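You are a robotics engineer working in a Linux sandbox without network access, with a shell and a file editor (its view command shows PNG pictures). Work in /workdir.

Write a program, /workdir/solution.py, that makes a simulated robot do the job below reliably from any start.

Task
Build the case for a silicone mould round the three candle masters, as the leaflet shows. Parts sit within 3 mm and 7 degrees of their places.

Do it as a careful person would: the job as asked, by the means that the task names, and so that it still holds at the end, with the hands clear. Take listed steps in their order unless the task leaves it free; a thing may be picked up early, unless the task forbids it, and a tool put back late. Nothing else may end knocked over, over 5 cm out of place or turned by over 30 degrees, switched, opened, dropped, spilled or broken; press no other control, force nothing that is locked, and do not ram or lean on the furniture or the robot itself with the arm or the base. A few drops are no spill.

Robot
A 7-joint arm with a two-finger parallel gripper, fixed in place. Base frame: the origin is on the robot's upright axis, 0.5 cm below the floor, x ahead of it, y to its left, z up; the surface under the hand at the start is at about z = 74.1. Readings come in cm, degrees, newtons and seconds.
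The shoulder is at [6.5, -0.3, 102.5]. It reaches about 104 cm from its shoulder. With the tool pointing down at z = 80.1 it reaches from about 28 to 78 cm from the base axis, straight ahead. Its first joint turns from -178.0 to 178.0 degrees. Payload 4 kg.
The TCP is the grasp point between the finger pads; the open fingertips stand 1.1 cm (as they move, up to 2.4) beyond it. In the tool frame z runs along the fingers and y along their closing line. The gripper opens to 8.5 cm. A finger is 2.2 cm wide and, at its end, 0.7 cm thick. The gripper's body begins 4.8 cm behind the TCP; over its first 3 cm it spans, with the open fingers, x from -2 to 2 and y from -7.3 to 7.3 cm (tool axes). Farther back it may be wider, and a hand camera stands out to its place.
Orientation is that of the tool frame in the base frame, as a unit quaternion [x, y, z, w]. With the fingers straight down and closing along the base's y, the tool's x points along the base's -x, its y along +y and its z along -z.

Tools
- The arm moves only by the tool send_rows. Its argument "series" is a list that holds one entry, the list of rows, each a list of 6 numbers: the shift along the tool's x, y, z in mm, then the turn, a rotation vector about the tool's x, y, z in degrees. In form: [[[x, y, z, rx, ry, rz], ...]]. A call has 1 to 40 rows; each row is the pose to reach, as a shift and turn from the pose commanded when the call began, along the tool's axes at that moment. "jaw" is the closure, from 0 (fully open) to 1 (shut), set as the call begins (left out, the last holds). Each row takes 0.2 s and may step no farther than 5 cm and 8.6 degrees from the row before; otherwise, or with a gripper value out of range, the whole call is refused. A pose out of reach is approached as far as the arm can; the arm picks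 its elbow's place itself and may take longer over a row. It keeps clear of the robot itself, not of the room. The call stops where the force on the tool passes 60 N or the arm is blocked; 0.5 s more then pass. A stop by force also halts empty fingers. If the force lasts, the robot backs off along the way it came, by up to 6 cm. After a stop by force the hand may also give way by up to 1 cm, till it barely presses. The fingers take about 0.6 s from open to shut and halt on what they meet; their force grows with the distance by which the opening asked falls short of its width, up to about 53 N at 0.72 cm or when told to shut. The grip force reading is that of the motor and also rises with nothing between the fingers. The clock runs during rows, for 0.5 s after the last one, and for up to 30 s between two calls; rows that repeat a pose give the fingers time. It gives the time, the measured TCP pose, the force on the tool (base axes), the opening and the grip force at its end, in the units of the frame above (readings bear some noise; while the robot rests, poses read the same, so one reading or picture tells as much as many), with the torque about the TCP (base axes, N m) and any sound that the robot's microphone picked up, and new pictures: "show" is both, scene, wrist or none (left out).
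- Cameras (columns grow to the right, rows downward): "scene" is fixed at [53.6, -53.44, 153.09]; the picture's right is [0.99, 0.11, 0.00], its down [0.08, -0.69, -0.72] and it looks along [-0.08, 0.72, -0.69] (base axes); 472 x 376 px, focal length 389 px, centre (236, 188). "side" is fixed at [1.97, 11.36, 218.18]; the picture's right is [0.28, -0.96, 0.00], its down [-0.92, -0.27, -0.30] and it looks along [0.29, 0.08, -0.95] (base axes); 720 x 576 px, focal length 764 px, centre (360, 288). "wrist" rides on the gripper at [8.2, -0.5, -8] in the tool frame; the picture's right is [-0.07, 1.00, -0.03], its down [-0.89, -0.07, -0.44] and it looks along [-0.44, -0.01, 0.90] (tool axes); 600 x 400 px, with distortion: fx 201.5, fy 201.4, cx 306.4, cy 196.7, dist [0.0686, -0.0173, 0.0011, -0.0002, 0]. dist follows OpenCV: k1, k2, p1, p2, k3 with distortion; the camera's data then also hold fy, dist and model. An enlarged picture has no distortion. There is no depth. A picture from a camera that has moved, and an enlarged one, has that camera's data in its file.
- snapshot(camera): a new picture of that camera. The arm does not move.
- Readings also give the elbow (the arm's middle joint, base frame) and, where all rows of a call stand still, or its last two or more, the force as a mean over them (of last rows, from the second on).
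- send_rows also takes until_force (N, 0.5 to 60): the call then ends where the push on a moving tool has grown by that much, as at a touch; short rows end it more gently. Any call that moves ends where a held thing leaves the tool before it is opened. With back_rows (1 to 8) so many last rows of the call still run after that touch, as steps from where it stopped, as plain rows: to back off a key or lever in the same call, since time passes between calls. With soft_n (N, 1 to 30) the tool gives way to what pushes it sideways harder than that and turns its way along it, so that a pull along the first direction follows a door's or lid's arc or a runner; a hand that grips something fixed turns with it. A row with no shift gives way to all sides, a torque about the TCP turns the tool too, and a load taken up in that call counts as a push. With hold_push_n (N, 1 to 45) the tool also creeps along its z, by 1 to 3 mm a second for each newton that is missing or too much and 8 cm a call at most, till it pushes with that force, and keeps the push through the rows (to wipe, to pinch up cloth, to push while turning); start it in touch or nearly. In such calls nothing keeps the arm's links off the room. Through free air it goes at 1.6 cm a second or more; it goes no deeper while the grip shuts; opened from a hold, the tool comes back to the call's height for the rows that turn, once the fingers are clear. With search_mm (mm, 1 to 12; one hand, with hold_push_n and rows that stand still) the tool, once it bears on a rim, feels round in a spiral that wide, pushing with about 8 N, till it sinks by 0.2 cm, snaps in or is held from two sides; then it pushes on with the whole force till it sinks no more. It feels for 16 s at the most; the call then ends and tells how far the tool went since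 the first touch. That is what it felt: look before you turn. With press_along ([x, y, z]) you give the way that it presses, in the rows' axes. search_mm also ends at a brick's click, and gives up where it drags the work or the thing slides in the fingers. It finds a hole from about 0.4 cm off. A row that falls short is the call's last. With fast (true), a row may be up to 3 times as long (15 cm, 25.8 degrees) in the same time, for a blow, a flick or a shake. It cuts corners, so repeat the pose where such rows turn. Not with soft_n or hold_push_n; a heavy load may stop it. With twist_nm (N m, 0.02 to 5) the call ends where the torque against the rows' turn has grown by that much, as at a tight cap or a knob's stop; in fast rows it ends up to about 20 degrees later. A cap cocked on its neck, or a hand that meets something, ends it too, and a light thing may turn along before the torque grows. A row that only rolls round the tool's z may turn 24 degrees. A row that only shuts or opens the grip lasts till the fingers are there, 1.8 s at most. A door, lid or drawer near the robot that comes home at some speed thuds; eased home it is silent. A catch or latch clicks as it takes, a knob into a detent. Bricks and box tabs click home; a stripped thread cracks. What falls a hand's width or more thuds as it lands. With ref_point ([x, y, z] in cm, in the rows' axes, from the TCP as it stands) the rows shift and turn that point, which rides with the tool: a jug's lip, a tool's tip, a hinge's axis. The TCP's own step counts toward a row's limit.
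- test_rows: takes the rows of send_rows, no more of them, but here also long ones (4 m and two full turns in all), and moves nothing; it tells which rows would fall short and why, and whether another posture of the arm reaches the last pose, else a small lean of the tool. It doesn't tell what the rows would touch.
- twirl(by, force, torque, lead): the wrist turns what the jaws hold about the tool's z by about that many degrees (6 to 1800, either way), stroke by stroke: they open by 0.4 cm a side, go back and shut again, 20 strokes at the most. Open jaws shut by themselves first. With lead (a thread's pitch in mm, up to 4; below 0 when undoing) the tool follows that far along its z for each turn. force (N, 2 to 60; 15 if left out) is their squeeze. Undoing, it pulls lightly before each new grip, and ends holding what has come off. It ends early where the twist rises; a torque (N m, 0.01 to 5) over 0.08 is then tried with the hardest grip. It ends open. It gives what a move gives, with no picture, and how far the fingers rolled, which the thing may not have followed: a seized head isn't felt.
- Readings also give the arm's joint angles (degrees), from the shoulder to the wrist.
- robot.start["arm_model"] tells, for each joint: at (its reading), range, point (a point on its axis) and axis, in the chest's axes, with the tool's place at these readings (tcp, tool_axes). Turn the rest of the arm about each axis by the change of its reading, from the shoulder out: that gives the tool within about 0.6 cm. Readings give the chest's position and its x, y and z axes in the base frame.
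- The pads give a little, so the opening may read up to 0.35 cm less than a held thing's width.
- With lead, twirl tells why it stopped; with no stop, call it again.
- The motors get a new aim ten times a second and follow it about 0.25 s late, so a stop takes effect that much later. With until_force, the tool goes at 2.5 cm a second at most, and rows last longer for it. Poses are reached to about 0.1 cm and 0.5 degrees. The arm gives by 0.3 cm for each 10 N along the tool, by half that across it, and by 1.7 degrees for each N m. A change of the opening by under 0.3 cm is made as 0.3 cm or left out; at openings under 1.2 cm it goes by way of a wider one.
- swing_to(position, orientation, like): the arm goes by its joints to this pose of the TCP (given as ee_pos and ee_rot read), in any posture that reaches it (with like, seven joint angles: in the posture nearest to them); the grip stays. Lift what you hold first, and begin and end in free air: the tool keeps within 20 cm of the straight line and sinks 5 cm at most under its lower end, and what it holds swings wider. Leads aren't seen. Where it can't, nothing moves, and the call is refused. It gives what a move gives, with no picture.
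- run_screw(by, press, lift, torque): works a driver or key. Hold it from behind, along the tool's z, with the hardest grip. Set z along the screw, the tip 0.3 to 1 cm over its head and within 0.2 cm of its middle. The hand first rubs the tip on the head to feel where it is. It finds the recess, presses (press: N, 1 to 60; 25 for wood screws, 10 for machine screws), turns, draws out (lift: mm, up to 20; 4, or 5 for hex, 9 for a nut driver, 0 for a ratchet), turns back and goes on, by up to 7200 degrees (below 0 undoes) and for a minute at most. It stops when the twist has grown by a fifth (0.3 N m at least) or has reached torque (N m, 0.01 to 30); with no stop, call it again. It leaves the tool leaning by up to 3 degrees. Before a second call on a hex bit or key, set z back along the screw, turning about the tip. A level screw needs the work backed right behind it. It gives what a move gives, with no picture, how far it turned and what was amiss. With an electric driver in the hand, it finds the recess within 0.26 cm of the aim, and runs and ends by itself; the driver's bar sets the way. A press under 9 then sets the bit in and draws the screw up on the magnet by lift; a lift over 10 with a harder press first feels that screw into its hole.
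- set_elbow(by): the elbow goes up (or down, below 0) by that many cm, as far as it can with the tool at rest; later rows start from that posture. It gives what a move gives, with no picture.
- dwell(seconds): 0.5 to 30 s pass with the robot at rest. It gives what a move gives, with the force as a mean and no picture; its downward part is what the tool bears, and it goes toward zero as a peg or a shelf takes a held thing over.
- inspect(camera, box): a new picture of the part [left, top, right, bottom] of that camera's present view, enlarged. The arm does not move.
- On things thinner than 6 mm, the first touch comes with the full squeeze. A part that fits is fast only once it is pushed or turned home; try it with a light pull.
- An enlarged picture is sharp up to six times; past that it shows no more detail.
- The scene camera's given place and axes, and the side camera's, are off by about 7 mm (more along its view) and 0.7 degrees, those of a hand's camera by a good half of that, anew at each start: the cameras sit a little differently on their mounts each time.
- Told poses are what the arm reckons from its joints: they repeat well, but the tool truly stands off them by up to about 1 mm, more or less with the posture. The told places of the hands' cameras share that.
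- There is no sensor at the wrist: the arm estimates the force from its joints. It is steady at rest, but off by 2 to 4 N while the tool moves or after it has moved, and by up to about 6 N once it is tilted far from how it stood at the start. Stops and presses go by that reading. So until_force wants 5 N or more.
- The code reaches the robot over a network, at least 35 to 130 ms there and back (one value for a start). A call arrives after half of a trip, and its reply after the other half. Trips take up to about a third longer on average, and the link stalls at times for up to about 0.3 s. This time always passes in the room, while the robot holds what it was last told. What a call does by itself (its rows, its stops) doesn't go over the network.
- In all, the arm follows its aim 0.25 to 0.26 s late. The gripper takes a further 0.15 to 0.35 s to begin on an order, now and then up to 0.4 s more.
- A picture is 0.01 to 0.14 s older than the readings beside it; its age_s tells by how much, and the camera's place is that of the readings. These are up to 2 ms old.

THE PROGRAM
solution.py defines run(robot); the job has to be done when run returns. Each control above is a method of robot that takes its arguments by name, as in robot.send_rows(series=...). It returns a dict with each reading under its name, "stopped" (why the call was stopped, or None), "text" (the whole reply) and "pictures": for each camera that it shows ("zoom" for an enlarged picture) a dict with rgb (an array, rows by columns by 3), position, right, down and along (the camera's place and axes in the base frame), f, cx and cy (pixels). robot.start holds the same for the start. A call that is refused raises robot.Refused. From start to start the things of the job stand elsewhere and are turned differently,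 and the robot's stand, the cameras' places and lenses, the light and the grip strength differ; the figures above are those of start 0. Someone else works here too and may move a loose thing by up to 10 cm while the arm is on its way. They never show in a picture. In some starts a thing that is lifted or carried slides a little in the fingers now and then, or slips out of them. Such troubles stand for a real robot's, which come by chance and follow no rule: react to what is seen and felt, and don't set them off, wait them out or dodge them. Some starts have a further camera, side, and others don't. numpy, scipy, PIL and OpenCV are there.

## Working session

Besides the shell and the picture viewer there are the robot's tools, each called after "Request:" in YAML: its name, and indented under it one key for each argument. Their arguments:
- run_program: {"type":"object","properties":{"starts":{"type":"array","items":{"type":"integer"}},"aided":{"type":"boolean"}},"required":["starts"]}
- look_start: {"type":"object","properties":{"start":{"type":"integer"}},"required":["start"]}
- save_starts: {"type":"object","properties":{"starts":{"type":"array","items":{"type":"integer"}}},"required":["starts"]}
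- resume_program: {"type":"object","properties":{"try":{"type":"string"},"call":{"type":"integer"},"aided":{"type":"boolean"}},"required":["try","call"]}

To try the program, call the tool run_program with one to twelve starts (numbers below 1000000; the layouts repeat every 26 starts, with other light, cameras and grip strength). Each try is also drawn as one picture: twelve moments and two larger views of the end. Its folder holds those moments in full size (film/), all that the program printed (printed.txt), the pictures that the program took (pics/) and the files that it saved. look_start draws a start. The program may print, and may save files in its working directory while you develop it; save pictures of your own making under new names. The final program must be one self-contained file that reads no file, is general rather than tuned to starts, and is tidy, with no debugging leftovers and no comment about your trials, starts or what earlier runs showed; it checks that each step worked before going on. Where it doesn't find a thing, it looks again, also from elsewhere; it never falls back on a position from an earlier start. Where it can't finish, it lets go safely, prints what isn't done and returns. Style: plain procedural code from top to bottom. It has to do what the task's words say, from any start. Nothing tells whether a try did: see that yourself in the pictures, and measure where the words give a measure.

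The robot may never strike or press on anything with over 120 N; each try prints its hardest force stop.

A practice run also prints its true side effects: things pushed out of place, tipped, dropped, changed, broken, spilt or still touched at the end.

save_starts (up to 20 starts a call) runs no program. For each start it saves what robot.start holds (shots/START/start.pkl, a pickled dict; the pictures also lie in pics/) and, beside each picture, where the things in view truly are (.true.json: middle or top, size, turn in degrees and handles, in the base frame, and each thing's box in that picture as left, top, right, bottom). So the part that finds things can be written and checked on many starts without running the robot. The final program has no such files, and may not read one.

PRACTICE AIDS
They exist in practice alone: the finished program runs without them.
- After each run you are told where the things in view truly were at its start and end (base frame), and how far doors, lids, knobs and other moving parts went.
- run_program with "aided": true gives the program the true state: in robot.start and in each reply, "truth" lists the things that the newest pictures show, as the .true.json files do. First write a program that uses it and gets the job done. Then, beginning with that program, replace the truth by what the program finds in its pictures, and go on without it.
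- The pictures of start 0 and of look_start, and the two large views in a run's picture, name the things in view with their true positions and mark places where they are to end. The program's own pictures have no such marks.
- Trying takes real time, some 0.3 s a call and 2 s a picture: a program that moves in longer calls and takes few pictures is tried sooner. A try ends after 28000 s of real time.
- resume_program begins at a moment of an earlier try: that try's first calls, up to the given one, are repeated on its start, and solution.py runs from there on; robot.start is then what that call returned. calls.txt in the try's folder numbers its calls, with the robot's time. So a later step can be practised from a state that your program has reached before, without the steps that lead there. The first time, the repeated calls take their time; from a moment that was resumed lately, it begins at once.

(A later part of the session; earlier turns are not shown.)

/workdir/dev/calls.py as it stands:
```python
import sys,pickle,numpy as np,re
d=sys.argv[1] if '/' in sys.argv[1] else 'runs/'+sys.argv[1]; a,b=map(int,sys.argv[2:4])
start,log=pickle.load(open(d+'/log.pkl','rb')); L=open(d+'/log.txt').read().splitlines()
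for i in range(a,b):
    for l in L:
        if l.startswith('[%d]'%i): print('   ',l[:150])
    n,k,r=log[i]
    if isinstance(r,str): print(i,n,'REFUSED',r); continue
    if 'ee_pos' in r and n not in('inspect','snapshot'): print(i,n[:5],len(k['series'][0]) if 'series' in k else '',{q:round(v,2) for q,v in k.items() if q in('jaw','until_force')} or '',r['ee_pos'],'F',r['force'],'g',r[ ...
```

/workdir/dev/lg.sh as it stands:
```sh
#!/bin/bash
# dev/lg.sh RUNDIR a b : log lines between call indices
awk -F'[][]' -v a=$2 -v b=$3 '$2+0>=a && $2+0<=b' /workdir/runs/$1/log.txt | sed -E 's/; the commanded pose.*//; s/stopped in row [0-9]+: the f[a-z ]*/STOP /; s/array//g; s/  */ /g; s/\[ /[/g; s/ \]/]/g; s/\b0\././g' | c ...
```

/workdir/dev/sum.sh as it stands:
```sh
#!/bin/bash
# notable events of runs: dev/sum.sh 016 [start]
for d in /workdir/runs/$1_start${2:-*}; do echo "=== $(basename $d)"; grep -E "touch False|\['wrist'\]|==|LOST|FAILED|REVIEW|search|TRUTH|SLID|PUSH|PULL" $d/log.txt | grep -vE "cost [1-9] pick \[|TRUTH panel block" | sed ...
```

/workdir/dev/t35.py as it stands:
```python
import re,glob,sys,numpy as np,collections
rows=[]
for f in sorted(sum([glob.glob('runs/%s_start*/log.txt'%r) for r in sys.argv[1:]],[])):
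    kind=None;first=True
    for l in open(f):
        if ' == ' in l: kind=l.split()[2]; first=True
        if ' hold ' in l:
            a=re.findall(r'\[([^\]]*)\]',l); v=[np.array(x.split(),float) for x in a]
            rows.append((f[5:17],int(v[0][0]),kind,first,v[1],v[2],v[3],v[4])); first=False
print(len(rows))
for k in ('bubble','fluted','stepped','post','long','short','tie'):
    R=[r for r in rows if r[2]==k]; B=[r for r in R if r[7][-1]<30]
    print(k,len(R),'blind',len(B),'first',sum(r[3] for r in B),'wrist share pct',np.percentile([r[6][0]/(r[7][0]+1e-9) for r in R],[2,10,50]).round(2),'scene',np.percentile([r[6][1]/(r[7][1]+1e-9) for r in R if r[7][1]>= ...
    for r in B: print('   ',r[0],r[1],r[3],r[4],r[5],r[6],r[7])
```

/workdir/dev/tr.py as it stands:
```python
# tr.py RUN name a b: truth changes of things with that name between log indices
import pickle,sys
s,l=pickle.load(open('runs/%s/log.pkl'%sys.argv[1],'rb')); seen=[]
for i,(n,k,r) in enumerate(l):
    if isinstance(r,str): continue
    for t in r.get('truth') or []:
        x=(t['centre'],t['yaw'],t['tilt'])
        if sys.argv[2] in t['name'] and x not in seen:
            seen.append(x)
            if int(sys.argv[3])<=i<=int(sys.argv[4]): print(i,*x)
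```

Request:
run_program:
  starts: [280,237,239,263,291,292,293,294,295,296,297,298]
  aided: true

```text
start 280: the program ran to its end; ended at 686 s after 462 calls; force stops 0; side effects: none; picture: runs/035_start280/film.png
truly, at the start (base frame, cm): mould case plate middle [47.8, 37.1, 66.5], turned 132.0 degrees; corner post middle [59.2, 15.4, 69.1], turned -88.0 degrees; corner post middle [47.1, 14.2, 69.1], turned -47.0 degrees; corner post middle [62.1, 11.6, 69.1], turned -49.0 degrees; corner post middle [58.7, 8.5, 69.1], turned -46.0 degrees; bubble candle master middle [57.3, 59.3, 67.7], turned -11.0 degrees; fluted candle master middle [30.0, 57.2, 67.7], turned 37.0 degrees; stepped candle master middle [30.9, 48.2, 67.7], turned 180.0 degrees; long wall panel middle [39.9, 68.8, 68.7], turned 141.0 degrees; short wall panel middle [37.0, 65.3, 68.7], turned 141.0 degrees; tie bar middle [22.6, 65.4, 66.2], turned -95.0 degrees; long wall panel middle [72.0, 17.4, 68.7], turned 125.0 degrees; short wall panel middle [68.3, 14.8, 68.7], turned 125.0 degrees; tie bar middle [58.2, 3.8, 66.2], turned 117.0 degrees
truly, at the end (base frame, cm): mould case plate middle [47.8, 37.1, 66.5], turned 132.0 degrees; corner post middle [51.0, 26.3, 69.7], turned -48.0 degrees; corner post middle [58.3, 32.7, 69.7], turned -48.0 degrees; corner post middle [44.7, 48.1, 69.7], turned 42.0 degrees; corner post middle [37.4, 41.6, 69.7], turned -48.0 degrees; bubble candle master middle [43.8, 41.7, 69.0], turned -48.0 degrees; fluted candle master middle [47.9, 37.1, 69.0], turned -48.0 degrees; stepped candle master middle [51.9, 32.5, 69.0], turned 41.0 degrees; long wall panel middle [44.2, 33.9, 69.5], turned -48.0 degrees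; short wall panel middle [54.7, 29.5, 69.5], turned 42.0 degrees; tie bar middle [54.6, 29.6, 73.1], turned -49.0 degrees; long wall panel middle [51.5, 40.4, 69.5], turned 132.0 degrees; short wall panel middle [41.1, 44.8, 69.5], turned -138.0 degrees; tie bar middle [41.1, 44.8, 73.1], turned 132.0 degrees
The case is built.

start 237: the program ran to its end; ended at 702 s after 442 calls; force stops 0; side effects: none; picture: runs/035_start237/film.png
truly, at the start (base frame, cm): mould case plate middle [59.2, 23.8, 73.3], turned 50.0 degrees; corner post middle [60.5, 8.9, 76.1], turned -88.0 degrees; corner post middle [56.4, 1.9, 76.1], turned -80.0 degrees; corner post middle [66.1, 4.3, 76.1], turned -63.0 degrees; corner post middle [66.5, -5.8, 76.1], turned -77.0 degrees; bubble candle master middle [55.9, 40.4, 74.5], turned -150.0 degrees; fluted candle master middle [35.8, 46.5, 74.6], turned -179.0 degrees; stepped candle master middle [36.0, 36.5, 74.5], turned 39.0 degrees; long wall panel middle [47.6, 62.2, 75.7], turned 151.0 degrees; short wall panel middle [45.6, 58.6, 75.7], turned 151.0 degrees; tie bar middle [23.5, 69.1, 72.9], turned -70.0 degrees; long wall panel middle [73.8, 11.4, 75.7], turned 130.0 degrees; short wall panel middle [70.7, 8.8, 75.7], turned 130.0 degrees; tie bar middle [76.9, -10.5, 72.9], turned 160.0 degrees; leaflet middle [81.0, 37.5, 85.8], turned -55.0 degrees; panel block middle [72.2, 10.1, 73.1], turned -50.0 degrees
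truly, at the end (base frame, cm): mould case plate middle [59.2, 23.8, 73.3], turned 50.0 degrees; corner post middle [68.5, 28.1, 76.9], turned 140.0 degrees; corner post middle [56.6, 13.9, 76.9], turned -131.0 degrees; corner post middle [49.9, 19.5, 76.9], turned -40.0 degrees; corner post middle [61.8, 33.8, 76.9], turned -130.0 degrees; bubble candle master middle [62.7, 28.1, 76.0], turned -130.0 degrees; fluted candle master middle [59.2, 23.8, 76.1], turned 140.0 degrees; stepped candle master middle [55.7, 19.6, 76.0], turned 50.0 degrees; long wall panel middle [55.9, 26.7, 76.7], turned -130.0 degrees; short wall panel middle [53.2, 16.8, 76.7], turned 140.0 degrees; tie bar middle [53.2, 16.8, 80.7], turned -130.0 degrees; long wall panel middle [62.6, 21.0, 76.7], turned -130.0 degrees; short wall panel middle [65.1, 31.0, 76.7], turned -40.0 degrees; tie bar middle [65.2, 30.9, 80.7], turned 50.0 degrees; leaflet middle [81.0, 37.5, 85.8], turned -55.0 degrees; panel block middle [72.4, 10.2, 73.1], turned -49.0 degrees
The case is built.

start 239: the program ran to its end; ended at 658 s after 423 calls; force stops 0; side effects: none; picture: runs/035_start239/film.png
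truly, at the start (base frame, cm): mould case plate middle [63.4, 27.1, 66.1], turned -54.0 degrees; corner post middle [48.9, 8.2, 68.8], turned -50.0 degrees; corner post middle [50.0, 0.5, 68.8], turned -45.0 degrees; corner post middle [65.0, 4.2, 68.8], turned -20.0 degrees; corner post middle [60.6, -0.3, 68.8], turned -77.0 degrees; bubble candle master middle [43.0, 31.5, 67.3], turned 70.0 degrees; fluted candle master middle [24.4, 68.2, 67.4], turned -135.0 degrees; stepped candle master middle [48.0, 17.8, 67.3], turned 36.0 degrees; long wall panel middle [41.1, 46.8, 68.4], turned 90.0 degrees; short wall panel middle [36.7, 46.7, 68.4], turned 90.0 degrees; tie bar middle [31.3, 64.8, 65.8], turned 150.0 degrees; long wall panel middle [78.9, 6.3, 68.4], turned 114.0 degrees; short wall panel middle [74.9, 4.6, 68.4], turned -66.0 degrees; tie bar middle [64.4, -20.7, 65.8], turned 30.0 degrees; panel block middle [76.9, 5.4, 66.0], turned -66.0 degrees
truly, at the end (base frame, cm): mould case plate middle [63.5, 27.1, 66.1], turned -54.0 degrees; corner post middle [73.1, 21.9, 69.5], turned -54.0 degrees; corner post middle [61.4, 38.0, 69.5], turned 36.0 degrees; corner post middle [53.8, 32.4, 69.5], turned 36.0 degrees; corner post middle [65.5, 16.3, 69.5], turned -54.0 degrees; bubble candle master middle [59.9, 32.0, 68.7], turned 36.0 degrees; fluted candle master middle [63.5, 27.2, 68.8], turned -144.0 degrees; stepped candle master middle [67.0, 22.3, 68.7], turned -54.0 degrees; long wall panel middle [67.2, 30.0, 69.3], turned -54.0 degrees; short wall panel middle [57.6, 35.2, 69.3], turned 36.0 degrees; tie bar middle [69.3, 19.2, 73.0], turned 126.0 degrees; long wall panel middle [59.6, 24.4, 69.3], turned 126.0 degrees; short wall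 panel middle [69.3, 19.1, 69.3], turned 36.0 degrees; tie bar middle [57.6, 35.2, 73.0], turned 126.0 degrees; panel block middle [38.9, 46.7, 66.0], turned -90.0 degrees; leaflet middle [80.4, 47.0, 76.4], turned -56.0 degrees
The case is built.

start 263: the program ran to its end; ended at 664 s after 404 calls; force stops 0; side effects: none; picture: runs/035_start263/film.png
truly, at the start (base frame, cm): mould case plate middle [59.2, 23.8, 73.3], turned 50.0 degrees; corner post middle [60.5, 8.9, 76.1], turned -88.0 degrees; corner post middle [56.4, 1.9, 76.1], turned -80.0 degrees; corner post middle [66.1, 4.3, 76.1], turned -63.0 degrees; corner post middle [66.5, -5.8, 76.1], turned -77.0 degrees; bubble candle master middle [55.9, 40.4, 74.5], turned -150.0 degrees; fluted candle master middle [35.8, 46.5, 74.6], turned -179.0 degrees; stepped candle master middle [36.0, 36.5, 74.5], turned 39.0 degrees; long wall panel middle [47.6, 62.2, 75.7], turned 151.0 degrees; short wall panel middle [45.6, 58.6, 75.7], turned 151.0 degrees; tie bar middle [23.5, 69.1, 72.9], turned -70.0 degrees; long wall panel middle [73.8, 11.4, 75.7], turned 130.0 degrees; short wall panel middle [70.7, 8.8, 75.7], turned 130.0 degrees; tie bar middle [76.9, -10.5, 72.9], turned 160.0 degrees; panel block middle [72.2, 10.1, 73.1], turned -50.0 degrees
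truly, at the end (base frame, cm): mould case plate middle [59.2, 23.8, 73.3], turned 50.0 degrees; corner post middle [68.5, 28.1, 76.9], turned 140.0 degrees; corner post middle [56.7, 13.9, 76.9], turned -130.0 degrees; corner post middle [49.9, 19.5, 76.9], turned -40.0 degrees; corner post middle [61.8, 33.7, 76.9], turned -130.0 degrees; bubble candle master middle [62.7, 28.1, 76.0], turned -130.0 degrees; fluted candle master middle [59.2, 23.8, 76.1], turned 140.0 degrees; stepped candle master middle [55.6, 19.6, 76.0], turned 50.0 degrees; long wall panel middle [55.9, 26.7, 76.7], turned 50.0 degrees; short wall panel middle [53.3, 16.7, 76.7], turned 140.0 degrees; tie bar middle [53.3, 16.7, 80.7], turned -130.0 degrees; long wall panel middle [62.6, 21.1, 76.7], turned -130.0 degrees; short wall panel middle [65.1, 30.9, 76.7], turned -40.0 degrees; tie bar middle [65.2, 30.9, 80.7], turned 50.0 degrees; panel block middle [72.2, 10.1, 73.1], turned -49.0 degrees
The case is built.

start 291: the program ran to its end; ended at 708 s after 463 calls; force stops 0; side effects: none; picture: runs/035_start291/film.png
truly, at the start (base frame, cm): mould case plate middle [63.4, 27.1, 66.1], turned -54.0 degrees; corner post middle [48.9, 8.2, 68.8], turned -50.0 degrees; corner post middle [50.0, 0.6, 68.8], turned -45.0 degrees; corner post middle [65.0, 4.2, 68.8], turned -20.0 degrees; corner post middle [60.6, -0.2, 68.8], turned -77.0 degrees; bubble candle master middle [43.0, 31.5, 67.3], turned 70.0 degrees; fluted candle master middle [24.4, 68.2, 67.4], turned -135.0 degrees; stepped candle master middle [48.0, 17.9, 67.3], turned 36.0 degrees; long wall panel middle [41.1, 46.8, 68.4], turned 90.0 degrees; short wall panel middle [36.7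, 46.7, 68.4], turned 90.0 degrees; tie bar middle [31.3, 64.8, 65.8], turned 150.0 degrees; long wall panel middle [78.9, 6.3, 68.4], turned 114.0 degrees; short wall panel middle [74.9, 4.6, 68.4], turned -66.0 degrees; tie bar middle [64.4, -20.7, 65.8], turned 30.0 degrees; panel block middle [38.9, 46.7, 66.0], turned -90.0 degrees
truly, at the end (base frame, cm): mould case plate middle [63.4, 27.1, 66.1], turned -54.0 degrees; corner post middle [73.1, 21.9, 69.5], turned -54.0 degrees; corner post middle [61.3, 37.9, 69.5], turned 36.0 degrees; corner post middle [53.7, 32.3, 69.5], turned 36.0 degrees; corner post middle [65.5, 16.3, 69.5], turned -54.0 degrees; bubble candle master middle [59.9, 31.9, 68.7], turned 36.0 degrees; fluted candle master middle [63.4, 27.1, 68.8], turned 36.0 degrees; stepped candle master middle [66.9, 22.3, 68.7], turned -54.0 degrees; long wall panel middle [67.2, 30.0, 69.3], turned -54.0 degrees; short wall panel middle [57.6, 35.1, 69.3], turned 36.0 degrees; tie bar middle [69.3, 19.1, 73.0], turned 127.0 degrees; long wall panel middle [59.6, 24.3, 69.3], turned -54.0 degrees; short wall panel middle [69.3, 19.1, 69.3], turned 36.0 degrees; tie bar middle [57.5, 35.1, 73.0], turned 126.0 degrees; panel block middle [38.9, 46.7, 66.0], turned -90.0 degrees
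The case is built.

start 292: the program ran to its end; ended at 619 s after 391 calls; force stops 0; side effects: none; picture: runs/035_start292/film.png
truly, at the start (base frame, cm): mould case plate middle [28.4, 43.4, 75.8], turned 95.0 degrees; corner post middle [49.1, 27.3, 78.6], turned -7.0 degrees; corner post middle [47.9, 20.4, 78.6], turned -47.0 degrees; corner post middle [55.2, 22.4, 78.6], turned -40.0 degrees; corner post middle [46.7, 12.9, 78.6], turned -8.0 degrees; bubble candle master middle [5.6, 45.1, 77.0], turned 134.0 degrees; fluted candle master middle [-0.7, 78.0, 77.1], turned 171.0 degrees; stepped candle master middle [-18.8, 57.9, 77.0], turned 11.0 degrees; long wall panel middle [3.4, 63.4, 78.2], turned 133.0 degrees; short wall panel middle [-0.2, 60.0, 78.2], turned 133.0 degrees; tie bar middle [16.6, 69.0, 75.4], turned -164.0 degrees; long wall panel middle [60.0, 35.5, 78.2], turned 148.0 degrees; short wall panel middle [57.4, 31.2, 78.2], turned 148.0 degrees; tie bar middle [64.7, 7.0, 75.4], turned 39.0 degrees; leaflet middle [56.1, 58.4, 87.3], turned -41.0 degrees; panel block middle [1.6, 61.7, 75.6], turned -47.0 degrees
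truly, at the end (base frame, cm): mould case plate middle [28.4, 43.4, 75.8], turned 95.0 degrees; corner post middle [24.1, 31.6, 79.4], turned 95.0 degrees; corner post middle [32.7, 55.2, 79.4], turned 5.0 degrees; corner post middle [22.0, 54.2, 79.4], turned 5.0 degrees; corner post middle [34.8, 32.6, 79.4], turned -85.0 degrees; bubble candle master middle [27.8, 50.2, 78.5], turned 95.0 degrees; fluted candle master middle [28.4, 43.4, 78.6], turned -175.0 degrees; stepped candle master middle [29.0, 36.6, 78.5], turned 6.0 degrees; long wall panel middle [23.0, 42.9, 79.1], turned 95.0 degrees; short wall panel middle [29.5, 32.0, 79.1], turned 5.0 degrees; tie bar middle [29.5, 32.1, 83.2], turned 95.0 degrees; long wall panel middle [33.8, 43.9, 79.1], turned -85.0 degrees; short wall panel middle [27.4, 54.7, 79.1], turned -175.0 degrees; tie bar middle [27.4, 54.7, 83.2], turned 96.0 degrees; leaflet middle [56.1, 58.4, 87.3], turned -41.0 degrees; panel block middle [1.6, 61.7, 75.6], turned -47.0 degrees
The case is built.

start 293: the program ran to its end; ended at 683 s after 422 calls; force stops 0; side effects: none; picture: runs/035_start293/film.png
truly, at the start (base frame, cm): mould case plate middle [50.7, 42.1, 73.5], turned -122.0 degrees; corner post middle [60.6, 27.0, 76.6], turned -55.0 degrees; corner post middle [47.5, 25.1, 76.6], turned -78.0 degrees; corner post middle [49.8, 17.2, 76.6], turned -8.0 degrees; corner post middle [57.8, 14.5, 76.6], turned -83.0 degrees; bubble candle master middle [51.0, 75.8, 74.9], turned -61.0 degrees; fluted candle master middle [41.9, 52.9, 74.9], turned 52.0 degrees; stepped candle master middle [24.4, 49.3, 74.9], turned 163.0 degrees; long wall panel middle [32.9, 65.1, 76.1], turned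 130.0 degrees; short wall panel middle [29.9, 62.6, 76.1], turned 130.0 degrees; tie bar middle [20.8, 60.0, 73.1], turned -124.0 degrees; long wall panel middle [76.5, 26.7, 76.1], turned 113.0 degrees; short wall panel middle [73.0, 25.1, 76.1], turned 113.0 degrees; tie bar middle [67.4, 4.9, 73.1], turned -34.0 degrees; panel block middle [31.4, 63.9, 73.3], turned -50.0 degrees
truly, at the end (base frame, cm): mould case plate middle [50.7, 42.1, 73.5], turned -122.0 degrees; corner post middle [51.8, 51.7, 77.4], turned -122.0 degrees; corner post middle [58.9, 47.3, 77.4], turned -121.0 degrees; corner post middle [49.7, 32.4, 77.4], turned 58.0 degrees; corner post middle [42.6, 36.8, 77.4], turned -32.0 degrees; bubble candle master middle [53.5, 46.6, 76.5], turned -32.0 degrees; fluted candle master middle [50.7, 42.1, 76.5], turned -32.0 degrees; stepped candle master middle [48.0, 37.6, 76.5], turned 148.0 degrees; long wall panel middle [54.3, 39.9, 77.1], turned 59.0 degrees; short wall panel middle [55.4, 49.5, 77.1], turned -32.0 degrees; tie bar middle [46.1, 34.6, 81.4], turned -122.0 degrees; long wall panel middle [47.2, 44.2, 77.1], turned -122.0 degrees; short wall panel middle [46.2, 34.6, 77.1], turned 148.0 degrees; tie bar middle [55.4, 49.5, 81.4], turned -122.0 degrees; panel block middle [31.4, 63.9, 73.3], turned -49.0 degrees
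The case is built.

start 294: the program ran to its end; ended at 686 s after 425 calls; force stops 0; side effects: none; picture: runs/035_start294/film.png
truly, at the start (base frame, cm): mould case plate middle [49.7, 25.5, 65.8], turned 23.0 degrees; corner post middle [52.8, 16.0, 68.7], turned -37.0 degrees; corner post middle [49.9, 10.1, 68.7], turned -39.0 degrees; corner post middle [55.6, 9.3, 68.7], turned -96.0 degrees; corner post middle [65.1, 11.2, 68.7], turned -62.0 degrees; bubble candle master middle [27.6, 41.6, 67.1], turned 32.0 degrees; fluted candle master middle [51.2, 55.3, 67.1], turned 113.0 degrees; stepped candle master middle [56.7, 41.9, 67.1], turned 2.0 degrees; long wall panel middle [45.5, 45.4, 68.3], turned 91.0 degrees; short wall panel middle [41.7, 45.3, 68.3], turned 91.0 degrees; tie bar middle [20.9, 57.6, 65.4], turned 165.0 degrees; long wall panel middle [81.0, 12.9, 68.3], turned 124.0 degrees; short wall panel middle [77.8, 10.7, 68.3], turned 124.0 degrees; tie bar middle [69.1, -13.9, 65.4], turned -145.0 degrees; panel block middle [43.6, 45.4, 65.6], turned -89.0 degrees
truly, at the end (base frame, cm): mould case plate middle [54.6, 30.5, 65.8], turned 22.0 degrees; corner post middle [64.2, 30.1, 69.5], turned -68.0 degrees; corner post middle [45.0, 31.1, 69.5], turned 23.0 degrees; corner post middle [61.1, 37.7, 69.5], turned -68.0 degrees; corner post middle [48.2, 23.5, 69.5], turned 22.0 degrees; bubble candle master middle [49.8, 28.6, 68.6], turned 22.0 degrees; fluted candle master middle [54.6, 30.6, 68.6], turned 112.0 degrees; stepped candle master middle [59.5, 32.6, 68.6], turned -68.0 degrees; long wall panel middle [53.1, 34.4, 69.2], turned 22.0 degrees; short wall panel middle [46.6, 27.3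, 69.2], turned -68.0 degrees; tie bar middle [46.6, 27.3, 73.3], turned -158.0 degrees; long wall panel middle [56.2, 26.7, 69.2], turned -158.0 degrees; short wall panel middle [62.7, 33.8, 69.2], turned -68.0 degrees; tie bar middle [62.7, 33.9, 73.3], turned 22.0 degrees; panel block middle [43.5, 45.4, 65.6], turned -89.0 degrees
The case is built.

start 295: the program ran to its end; ended at 621 s after 414 calls; force stops 0; side effects: none; picture: runs/035_start295/film.png
truly, at the start (base frame, cm): mould case plate middle [50.3, 35.4, 75.3], turned 7.0 degrees; corner post middle [53.6, 17.0, 78.2], turned -52.0 degrees; corner post middle [50.0, 10.7, 78.2], turned -60.0 degrees; corner post middle [60.3, 7.0, 78.2], turned -103.0 degrees; corner post middle [71.2, -1.4, 78.2], turned -55.0 degrees; bubble candle master middle [25.6, 46.1, 76.6], turned 28.0 degrees; fluted candle master middle [60.4, 64.1, 76.6], turned 171.0 degrees; stepped candle master middle [20.1, 56.3, 76.6], turned -80.0 degrees; long wall panel middle [34.0, 57.0, 77.8], turned 106.0 degrees; short wall panel middle [29.7, 55.8, 77.8], turned 106.0 degrees; tie bar middle [25.6, 73.4, 74.9], turned 54.0 degrees; long wall panel middle [67.9, 16.0, 77.8], turned 131.0 degrees; short wall panel middle [64.5, 13.0, 77.8], turned 131.0 degrees; tie bar middle [73.7, -12.4, 74.9], turned 16.0 degrees; panel block middle [31.8, 56.4, 75.1], turned -74.0 degrees
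truly, at the end (base frame, cm): mould case plate middle [50.3, 35.4, 75.3], turned 8.0 degrees; corner post middle [39.5, 38.9, 78.9], turned 7.0 degrees; corner post middle [59.8, 41.6, 78.9], turned -83.0 degrees; corner post middle [61.1, 31.9, 78.9], turned -82.0 degrees; corner post middle [40.8, 29.2, 78.9], turned 7.0 degrees; bubble candle master middle [44.2, 34.6, 78.1], turned 8.0 degrees; fluted candle master middle [50.3, 35.4, 78.1], turned -172.0 degrees; stepped candle master middle [56.4, 36.2, 78.1], turned -173.0 degrees; long wall panel middle [49.7, 40.3, 78.7], turned 7.0 degrees; short wall panel middle [40.1, 34.1, 78.7], turned 98.0 degrees; tie bar middle [60.4, 36.7, 82.7], turned 7.0 degrees; long wall panel middle [50.9, 30.5, 78.7], turned -173.0 degrees; short wall panel middle [60.5, 36.7, 78.7], turned 98.0 degrees; tie bar middle [40.1, 34.1, 82.7], turned -173.0 degrees; panel block middle [31.9, 56.4, 75.1], turned -74.0 degrees
The case is built.

start 296: the program ran to its end; ended at 606 s after 391 calls; force stops 0; side effects: none; picture: runs/035_start296/film.png
truly, at the start (base frame, cm): mould case plate middle [51.3, 35.7, 75.9], turned -80.0 degrees; corner post middle [63.8, 16.8, 78.9], turned -72.0 degrees; corner post middle [57.5, 8.0, 78.9], turned -91.0 degrees; corner post middle [58.0, 1.6, 78.9], turned -45.0 degrees; corner post middle [28.5, 30.9, 78.9], turned -39.0 degrees; bubble candle master middle [29.8, 56.4, 77.2], turned -148.0 degrees; fluted candle master middle [27.8, 41.2, 77.2], turned 154.0 degrees; stepped candle master middle [55.4, -6.2, 77.2], turned 146.0 degrees; long wall panel middle [49.3, 65.2, 78.4], turned 118.0 degrees; short wall panel middle [45.2, 63.1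, 78.4], turned 118.0 degrees; tie bar middle [15.9, 67.7, 75.5], turned 171.0 degrees; long wall panel middle [76.2, 5.0, 78.4], turned 100.0 degrees; short wall panel middle [71.7, 4.2, 78.4], turned 100.0 degrees; tie bar middle [39.6, 15.0, 75.5], turned 48.0 degrees; panel block middle [73.9, 4.6, 75.7], turned -80.0 degrees
truly, at the end (base frame, cm): mould case plate middle [51.3, 35.7, 75.9], turned -80.0 degrees; corner post middle [44.7, 45.3, 79.7], turned -80.0 degrees; corner post middle [48.2, 24.6, 79.7], turned -80.0 degrees; corner post middle [54.5, 46.9, 79.7], turned 10.0 degrees; corner post middle [58.0, 26.2, 79.7], turned -80.0 degrees; bubble candle master middle [50.3, 42.0, 78.8], turned -170.0 degrees; fluted candle master middle [51.3, 35.7, 78.8], turned -170.0 degrees; stepped candle master middle [52.3, 29.6, 78.8], turned -170.0 degrees; long wall panel middle [46.4, 35.0, 79.4], turned 100.0 degrees; short wall panel middle [53.1, 25.5, 79.4], turned 10.0 degrees; tie bar middle [53.1, 25.4, 83.6], turned 100.0 degrees; long wall panel middle [56.2, 36.6, 79.4], turned 100.0 degrees; short wall panel middle [49.6, 46.1, 79.4], turned -171.0 degrees; tie bar middle [49.5, 46.1, 83.6], turned 100.0 degrees; panel block middle [47.3, 64.2, 75.7], turned -62.0 degrees
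The case is built.

start 297: the program ran to its end; ended at 715 s after 428 calls; force stops 0; side effects: none; picture: runs/035_start297/film.png
truly, at the start (base frame, cm): mould case plate middle [33.6, 31.8, 73.6], turned -148.0 degrees; corner post middle [38.0, 57.5, 76.8], turned -47.0 degrees; corner post middle [48.0, 26.8, 76.8], turned -41.0 degrees; corner post middle [50.3, 7.8, 76.8], turned -5.0 degrees; corner post middle [51.3, 2.4, 76.8], turned -81.0 degrees; bubble candle master middle [6.2, 51.2, 75.0], turned 131.0 degrees; fluted candle master middle [55.6, 20.0, 75.1], turned -42.0 degrees; stepped candle master middle [24.1, 43.4, 75.0], turned 169.0 degrees; long wall panel middle [15.3, 66.8, 76.3], turned 110.0 degrees; short wall panel middle [10.8, 65.2, 76.3], turned 110.0 degrees; tie bar middle [-5.7, 67.2, 73.2], turned 44.0 degrees; long wall panel middle [73.4, 26.1, 76.3], turned 134.0 degrees; short wall panel middle [69.9, 22.8, 76.3], turned 134.0 degrees; tie bar middle [72.5, 0.4, 73.2], turned -22.0 degrees; panel block middle [71.6, 24.5, 73.4], turned -46.0 degrees
truly, at the end (base frame, cm): mould case plate middle [33.6, 31.8, 73.6], turned -148.0 degrees; corner post middle [27.2, 21.7, 77.6], turned -58.0 degrees; corner post middle [45.7, 33.3, 77.6], turned -58.0 degrees; corner post middle [40.1, 42.1, 77.6], turned 122.0 degrees; corner post middle [21.7, 30.4, 77.6], turned -57.0 degrees; bubble candle master middle [28.1, 28.4, 76.7], turned 32.0 degrees; fluted candle master middle [33.7, 31.8, 76.7], turned -58.0 degrees; stepped candle master middle [39.2, 35.3, 76.7], turned 122.0 degrees; long wall panel middle [31.0, 36.2, 77.4], turned 32.0 degrees; short wall panel middle [24.5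, 26.0, 77.4], turned 122.0 degrees; tie bar middle [42.9, 37.7, 81.8], turned 32.0 degrees; long wall panel middle [36.4, 27.4, 77.4], turned -148.0 degrees; short wall panel middle [42.9, 37.7, 77.4], turned -58.0 degrees; tie bar middle [24.5, 26.1, 81.8], turned 32.0 degrees; panel block middle [71.6, 24.5, 73.4], turned -46.0 degrees
The case is built.

start 298: the program ran to its end; ended at 792 s after 466 calls; force stops 0; side effects: none; picture: runs/035_start298/film.png
truly, at the start (base frame, cm): mould case plate middle [34.5, 58.2, 75.7], turned 22.0 degrees; corner post middle [47.7, 49.1, 78.7], turned -65.0 degrees; corner post middle [43.9, 37.5, 78.7], turned -59.0 degrees; corner post middle [45.2, 26.3, 78.7], turned -69.0 degrees; corner post middle [49.5, 36.0, 78.7], turned -70.0 degrees; bubble candle master middle [29.0, 43.8, 77.0], turned -124.0 degrees; fluted candle master middle [-0.3, 72.8, 77.1], turned -114.0 degrees; stepped candle master middle [20.9, 48.9, 77.0], turned 15.0 degrees; long wall panel middle [11.9, 79.8, 78.3], turned 143.0 degrees; short wall panel middle [9.6, 76.7, 78.3], turned 143.0 degrees; tie bar middle [-1.1, 63.4, 75.3], turned -111.0 degrees; long wall panel middle [62.3, 43.0, 78.3], turned 153.0 degrees; short wall panel middle [60.5, 39.6, 78.3], turned 153.0 degrees; tie bar middle [66.5, 21.3, 75.3], turned 88.0 degrees
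truly, at the end (base frame, cm): mould case plate middle [34.5, 58.2, 75.7], turned 22.0 degrees; corner post middle [27.8, 51.0, 79.5], turned 112.0 degrees; corner post middle [24.7, 58.8, 79.5], turned 22.0 degrees; corner post middle [41.1, 65.5, 79.5], turned -68.0 degrees; corner post middle [44.2, 57.7, 79.5], turned -68.0 degrees; bubble candle master middle [29.6, 56.3, 78.6], turned -68.0 degrees; fluted candle master middle [34.4, 58.3, 78.7], turned 112.0 degrees; stepped candle master middle [39.3, 60.2, 78.6], turned 22.0 degrees; long wall panel middle [36.0, 54.4, 79.3], turned 22.0 degrees; short wall panel middle [42.7, 61.6, 79.3], turned 112.0 degrees; tie bar middle [42.7, 61.6, 83.5], turned -158.0 degrees; long wall panel middle [32.9, 62.1, 79.3], turned -158.0 degrees; short wall panel middle [26.2, 55.0, 79.3], turned 112.0 degrees; tie bar middle [26.3, 54.9, 83.5], turned -158.0 degrees
The case is built.
```

```bash
cd /workdir; dev/sum.sh 035; python3 dev/t35.py 035 | cut -c1-130
```

```text
=== 035_start237
[60] GRASP FAILED None 5.92 -0.01
[63] REVIEW [55.91 40.51 72.27]
[72] search bubble 0.78 (([46.73, 42.96, 74.69]), ([-0.02, 0. , 1. ]))
[73] TRUTH bubble [46.8, 42.9, 74.5] -151.0 0 z0 -0.1
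[119] PUSH [ 0.07 -0.02 0.24]
[203] PUSH [0.02 0.01 0.2 ]
[289] == long 453.5 cost 10 pick [ 0. -6.] put [ 0. -0.] x0.0 w0.4 r75 -> seat
[307] PUSH [ 0.17 -0. 0.19]
[388] == tie 624.0 cost 13 pick [ 0. -18.] put [-0. -0.] x0.0 w1.9 r71 -> seat
[415] PUSH [0.06 0.05 0.39]
[424] PUSH [0. 0.13 0.38]
[431] REVIEW [59.18 23.9 72.24]
=== 035_start239
[222] hold SLID [0.27 0.01 0.1 ] [-0.65 -1.2 -0.06] [70 51] [125 58] rolled
[413] REVIEW [63.32 27.08 64.99]
=== 035_start263
[366] == tie 601.6 cost 13 pick [ 0. -18.] put [0. 0.] x0.0 w1.8 r71 -> seat
[376] hold SLID [ 0. -0.28 -0.33] [-16.56 0.02 0.02] [100 86] [104 86] 
[393] REVIEW [59.18 23.83 72.13]
=== 035_start280
[65] hold SLID [-0.01 0.04 -3.65] [ 0.97 0.48 -0.69] [100 102] [116 108] rolled
[213] == post 325.6 cost 10 pick [-30. 0.] put [-30. 0.] x0.4 w2.1 r24 -> seat
[216] REVIEW [-9.4 18.72 65.53]
[223] search post 0.69 False
[224] REVIEW [-9.4 18.72 65.53]
[231] search post 0.69 False
[232] REVIEW [-27.93 3.46 65.53]
[239] search post 0.69 False
[240] REVIEW [ 9.13 33.97 65.53]
[250] search post 0.69 False
[251] REVIEW [ 2.04 4.82 65.53]
[252] search post 0.69 False
[253] REVIEW [-20.84 32.61 65.53]
[263] search post 0.69 False
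[264] REVIEW [ 63.99 -1.14 102.49]
[274] search post 0.91 (([58.68, 8.44, 69.05]), ([0., 0., 1.]))
[325] == long 472.4 cost 10 pick [17. 4.] put [17. 0.] x-2.7 w0.4 r77 -> seat
[451] REVIEW [47.84 37.1 65.53]
=== 035_start291
[111] == fluted 192.8 cost 6 pick held put [40. -0.] x-0.8 w4.2 r63 -> seat
[119] == fluted 204.1 cost 16 pick held put [40. -0.] x-0.8 w4.2 r63 -> TABLE[0. 0. 1.]
[147] hold SLID [ 0.05 0.01 -0.41] [ 0.31 0.37 -0.12] [96 24] [123 24] 
[170] hold SLID [ 0.02 0. -0.41] [-0.05 -2.02 -0.04] [64 28] [88 28] 
[338] hold SLID [-0.3 0.05 -0.43] [-0.3 4.49 -0.43] [116 143] [153 144] 
[412] hold SLID [-0.26 0.06 -0.25] [-0.16 0.73 0.35] [98 28] [103 30] rolled
[452] REVIEW [63.4 27.02 65.07]
=== 035_start292
[79] == fluted 141.3 cost 12 pick [17. 0.] put [17. 0.] x-0.3 w4.3 r78 -> seat
[378] REVIEW [28.38 43.32 74.57]
=== 035_start293
[101] PUSH [ 0.05 -0.01 0.18]
[254] == long 406.7 cost 10 pick [ 0. -6.] put [0. 0.] x0.0 w0.4 r75 -> seat
[271] hold SLID [ 0.02 0.03 -0.44] [ 0.39 -0.42 0.11] [153 216] [169 223] 
[327] hold SLID [ 0.2 0. -0.52] [ 0.03 -1.1 0.05] [124 118] [134 145] 
[372] GRASP FAILED row 5: SLIP 0.0 5.93
[375] REVIEW [20.76 59.99 78.26]
[386] search tie 0.83 (([20.73, 60.11, 73.12]), ([0., 0., 1.]))
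[397] hold SLID [-0.24 0. -0.18] [0.15 0.43 0.2 ] [104 71] [115 72] 
[411] REVIEW [50.76 42.05 72.33]
=== 035_start294
[23] touch False 1.66
[97] hold SLID [-0.03 0.01 -0.46] [-0.02 0.93 -0.13] [100 45] [111 45] rolled
[279] PUSH [ 0.07 -0.02 0.21]
[414] REVIEW [54.63 30.63 64.62]
[424] TRUTH mould case plate [54.6, 30.5, 65.8] 22.0 0 z0 -0.0
=== 035_start295
[80] == fluted 138.6 cost 13 pick [33. -0.] put [33. -0.] x-0.6 w3.9 r84 -> seat
[403] REVIEW [50.37 35.47 74.21]
=== 035_start296
[381] REVIEW [51.31 35.71 74.64]
=== 035_start297
[83] hold SLID [ 0.03 -0.03 -0.25] [-0.11 -0.13 -0.03] [101 63] [113 66] 
[155] LOST SLIP 0.0
[158] REVIEW [50.49 9.97 84.43]
[167] search post 0.87 (([46.17, 9.85, 73.47]), ([-1. , 0.02, -0. ]))
[168] TRUTH corner post [46.2, 9.9, 73.5] 172.0 90 z0 0.1
[168] == post 287.2 cost 20 pick [-35. -16.] put [55. 0.] x-2.0 w2.2 r45 -> seat
[178] hold SLID [0.25 0.12 0.08] [ 0.71 -1.62 0.45] [105 143] [134 145] 
[415] REVIEW [33.61 31.77 72.34]
=== 035_start298
[114] LOST SLIP 0.0
[117] REVIEW [31.84 57.68 86.79]
[127] search stepped 0.9 (([28.78, 55.63, 83.74]), ([-0., -0., 1.]))
[235] LOST SLIP 0.0
[238] REVIEW [44.88 49.97 86.19]
[247] search post 0.89 (([40.82, 49.05, 75.42]), ([-0., 1., -0.]))
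[248] TRUTH corner post [40.8, 49.1, 75.4] -42.0 90 z0 0.0
[248] == post 391.2 cost 34 pick [-0. 0.] put [0. 0.] x-2.4 w1.8 r59 -> TABLE[-1. 0. 0.]
[259] LOST SLIP 0.0
[262] REVIEW [35.09 33.16 87.2 ]
[273] search post 0.85 (([36.26, 35.81, 75.36]), ([-0.01, 1. , -0.01]))
[274] TRUTH corner post [36.3, 35.8, 75.4] -102.0 90 z0 0.0
[274] == post 455.8 cost 11 pick [-35. 0.] put [55. 0.] x-2.0 w1.8 r43 -> seat
[455] REVIEW [34.45 58.22 74.48]
334
bubble 26 blind 3 first 0 wrist share pct [0.79 0.84 0.91] scene [0.89 0.95 0.98]
    035_start239 84 False [-0.    0.01  0.03] [0.09 0.   0.06] [89. 24.] [113.  24.]
    035_start263 72 False [-0.  0. -0.] [-0.04  0.05 -0.  ] [109.  29.] [112.  29.]
    035_start291 83 False [0.02 0.   0.02] [ 0.07 -0.03  0.06] [103.  24.] [117.  24.]
fluted 29 blind 8 first 3 wrist share pct [0.58 0.63 0.7 ] scene [0.   0.94 1.  ]
    035_start239 104 True [-0.08 -0.01  0.1 ] [ 0.19  0.46 -0.06] [53.  3.] [84.  3.]
    035_start239 110 False [0.   0.   0.01] [ 0.04 -0.09 -0.04] [50.  0.] [86.  0.]
    035_start263 98 False [0.02 0.01 0.06] [ 0.02  0.51 -0.01] [100.  27.] [125.  27.]
    035_start280 96 False [0.01 0.   0.01] [0.05 0.04 0.05] [93. 18.] [130.  18.]
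    035_start291 102 True [0.02 0.02 0.02] [-0.17  0.04  0.06] [57.  8.] [81.  8.]
    035_start291 123 True [-0.    0.01  0.  ] [-0.05  0.03  0.05] [56.  0.] [82.  0.]
    035_start291 147 False [ 0.05  0.01 -0.41] [ 0.31  0.37 -0.12] [96. 24.] [123.  24.]
    035_start291 151 False [-0.    0.   -0.01] [ 0.04  0.01 -0.08] [91. 24.] [123.  24.]
stepped 25 blind 6 first 2 wrist share pct [0.72 0.77 0.85] scene [0.93 0.95 0.98]
    035_start237 142 False [-0.04  0.03 -0.04] [0.34 0.31 0.21] [100.  26.] [116.  26.]
    035_start263 118 True [0.03 0.01 0.05] [-0.16 -0.06 -0.09] [96. 28.] [106.  28.]
    035_start263 124 False [-0.01 -0.01  0.02] [ 0.23  0.86 -0.13] [92. 27.] [102.  27.]
    035_start280 120 False [0.   0.01 0.01] [-0.01 -0.01 -0.04] [67. 19.] [85. 19.]
    035_start291 170 True [ 0.02  0.   -0.41] [-0.05 -2.02 -0.04] [64. 28.] [88. 28.]
    035_start291 176 False [0.   0.03 0.  ] [-0.06  0.05  0.04] [82. 24.] [88. 24.]
post 104 blind 0 first 0 wrist share pct [0.66 0.8  0.9 ] scene [0.72 0.89 0.98]
long 50 blind 0 first 0 wrist share pct [0.69 0.78 0.93] scene [0.8  0.84 0.99]
short 49 blind 1 first 1 wrist share pct [0.78 0.83 0.95] scene [0.74 0.82 0.98]
    035_start239 348 True [-0.01 -0.01  0.01] [0.24 0.01 0.03] [139.   0.] [143.   0.]
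tie 51 blind 1 first 1 wrist share pct [0.72 0.8  0.89] scene [0.65 0.74 0.98]
    035_start293 350 True [ 0.02 -0.02  0.  ] [0.03 0.15 0.04] [108.  29.] [114.  29.]
```

View /workdir/runs/035_start280/film.png

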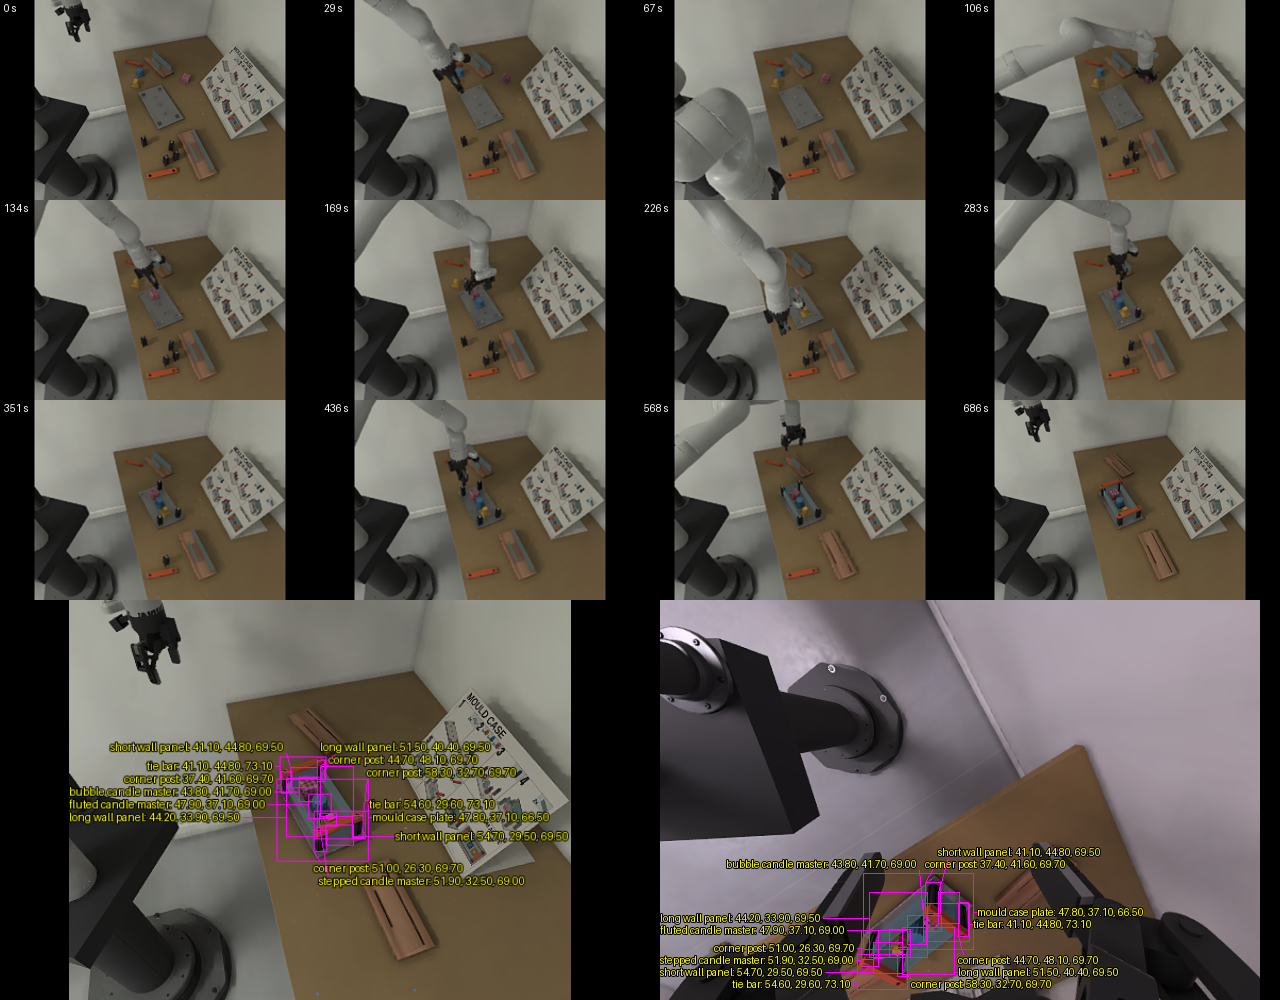

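```bash
cd /workdir && dev/lg.sh 035_start280 0 82; python3 dev/calls.py runs/035_start280 57 75 | cut -c1-170; python3 dev/tr.py 035_start280 bubble 50 80
```

```text
[23] still plate [-. -.04 -.02 -.16 .1 .04] [130] [130]
[24] touch True -.16
[42] wall [-9.25 54.01 17.03] [.99 .99]
[44] ink [(1.0, 17), (1.0, 38), (.94, 60)]
[54] ['bubble', 'fluted', 'stepped'] ['wrist', 'scene'] [1.03 1.03 .83 1.] 
[54] == bubble 91.7 cost 4 pick [17. .] put [17. .] x-.4 w4.3 r78 -> seat
[57] confirm bubble [-.03 .03 -.02 -.08 .13 1.11] [126 133] [137 136]
[60] still bubble [-.01 . .02 .03 -.08 -.1] [128] [132]
[65] hold SLID [-.01 .04 -3.65] [.97 .48 -.69] [100 102] [116 108] rolled
[70] base [. -.04 -.02 -.01] [225] [225]
[72] hold [.01 -.01 -.] [-.02 -.04 .07] [97 84] [106 87] 
[74] down STOP [-.01 .04 .07] [-.9, 1.1, -.5] 4.08
[76] still bubble [.05 -.06 -.01 -.86 .17 .11] [98 81] [105 89]
[81] confirm bubble [-.02 .02 -.02 -.05 .18 -.13] [129 89] [131 109]
[81] == fluted 135.9 cost 3 pick [. .] put [. .] x0.0 w4.3 r62 -> seat
    [57] confirm bubble [-0.03  0.03 -0.02 -0.08  0.13  1.11] [126 133] [137 136]
57 send_ 6 {'jaw': 0.26} [57.25, 58.86, 78.4] F [-1.0, 1.6, 0.6] g 6.33 0.0  
58 send_ 6 {'until_force': 12} [57.24, 58.83, 68.12] F [-2.0, 2.2, -0.3] g 6.33 0.0  
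    [60] still bubble [-0.01  0.    0.02  0.03 -0.08 -0.1 ] [128] [132]
60 send_ 6 {'jaw': 1.0} [57.23, 58.82, 68.13] F [-2.2, 2.0, 0.1] g 4.29 81.5  
61 send_ 8  [57.25, 58.81, 78.45] F [-1.3, 2.1, -2.3] g 4.08 80.9  
62 send_ 3 {'until_force': 10} [56.85, 58.4, 79.92] F [0.2, 2.0, -1.2] g 4.08 80.6  
    [65] hold SLID [-0.01  0.04 -3.65] [ 0.97  0.48 -0.69] [100 102] [116 108] rolled
65 send_ 2 {'until_force': 10} [57.28, 58.81, 79.87] F [-2.0, 3.0, -1.8] g 4.08 81.1  
66 send_ 3  [57.22, 58.83, 82.04] F [-1.6, 2.0, -1.4] g 4.08 80.7  
67 swing   [43.38, 41.48, 82.05] F [-1.4, 1.0, -2.5] g 4.08 81.4  
68 send_ 4 {'until_force': 10} [43.42, 41.51, 74.6] F [-1.1, 2.0, -2.4] g 4.08 80.8  
    [70] base [ 0.   -0.04 -0.02 -0.01] [225] [225]
    [72] hold  [ 0.01 -0.01 -0.  ] [-0.02 -0.04  0.07] [97 84] [106  87] 
72 send_ 1 {'until_force': 7} [43.38, 41.51, 74.23] F [-0.1, 1.5, -2.8] g 4.08 81.2  
73 send_ 5 {'until_force': 7} [43.35, 41.49, 73.2] F [-0.9, 1.1, -0.5] g 4.08 80.3  stopped in row 5: the force on the tool changed by as much as was asked; the commanded
    [74] down stopped in row 5: the force on [-0.01  0.04  0.07] [-0.9, 1.1, -0.5] 4.08
61 [57.3, 59.2, 74.3] -11.0 0
62 [57.1, 58.2, 75.7] -12.0 9
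63 [57.0, 58.1, 75.6] -11.0 10
65 [57.4, 59.2, 75.7] -11.0 1
66 [57.3, 59.3, 77.9] -11.0 1
67 [43.8, 41.8, 77.9] -48.0 2
68 [43.8, 41.8, 70.4] -48.0 2
71 [43.8, 41.8, 70.5] -48.0 2
72 [43.8, 41.8, 70.1] -48.0 2
73 [43.7, 41.8, 69.0] -48.0 1
76 [43.7, 41.8, 69.0] -49.0 0
```

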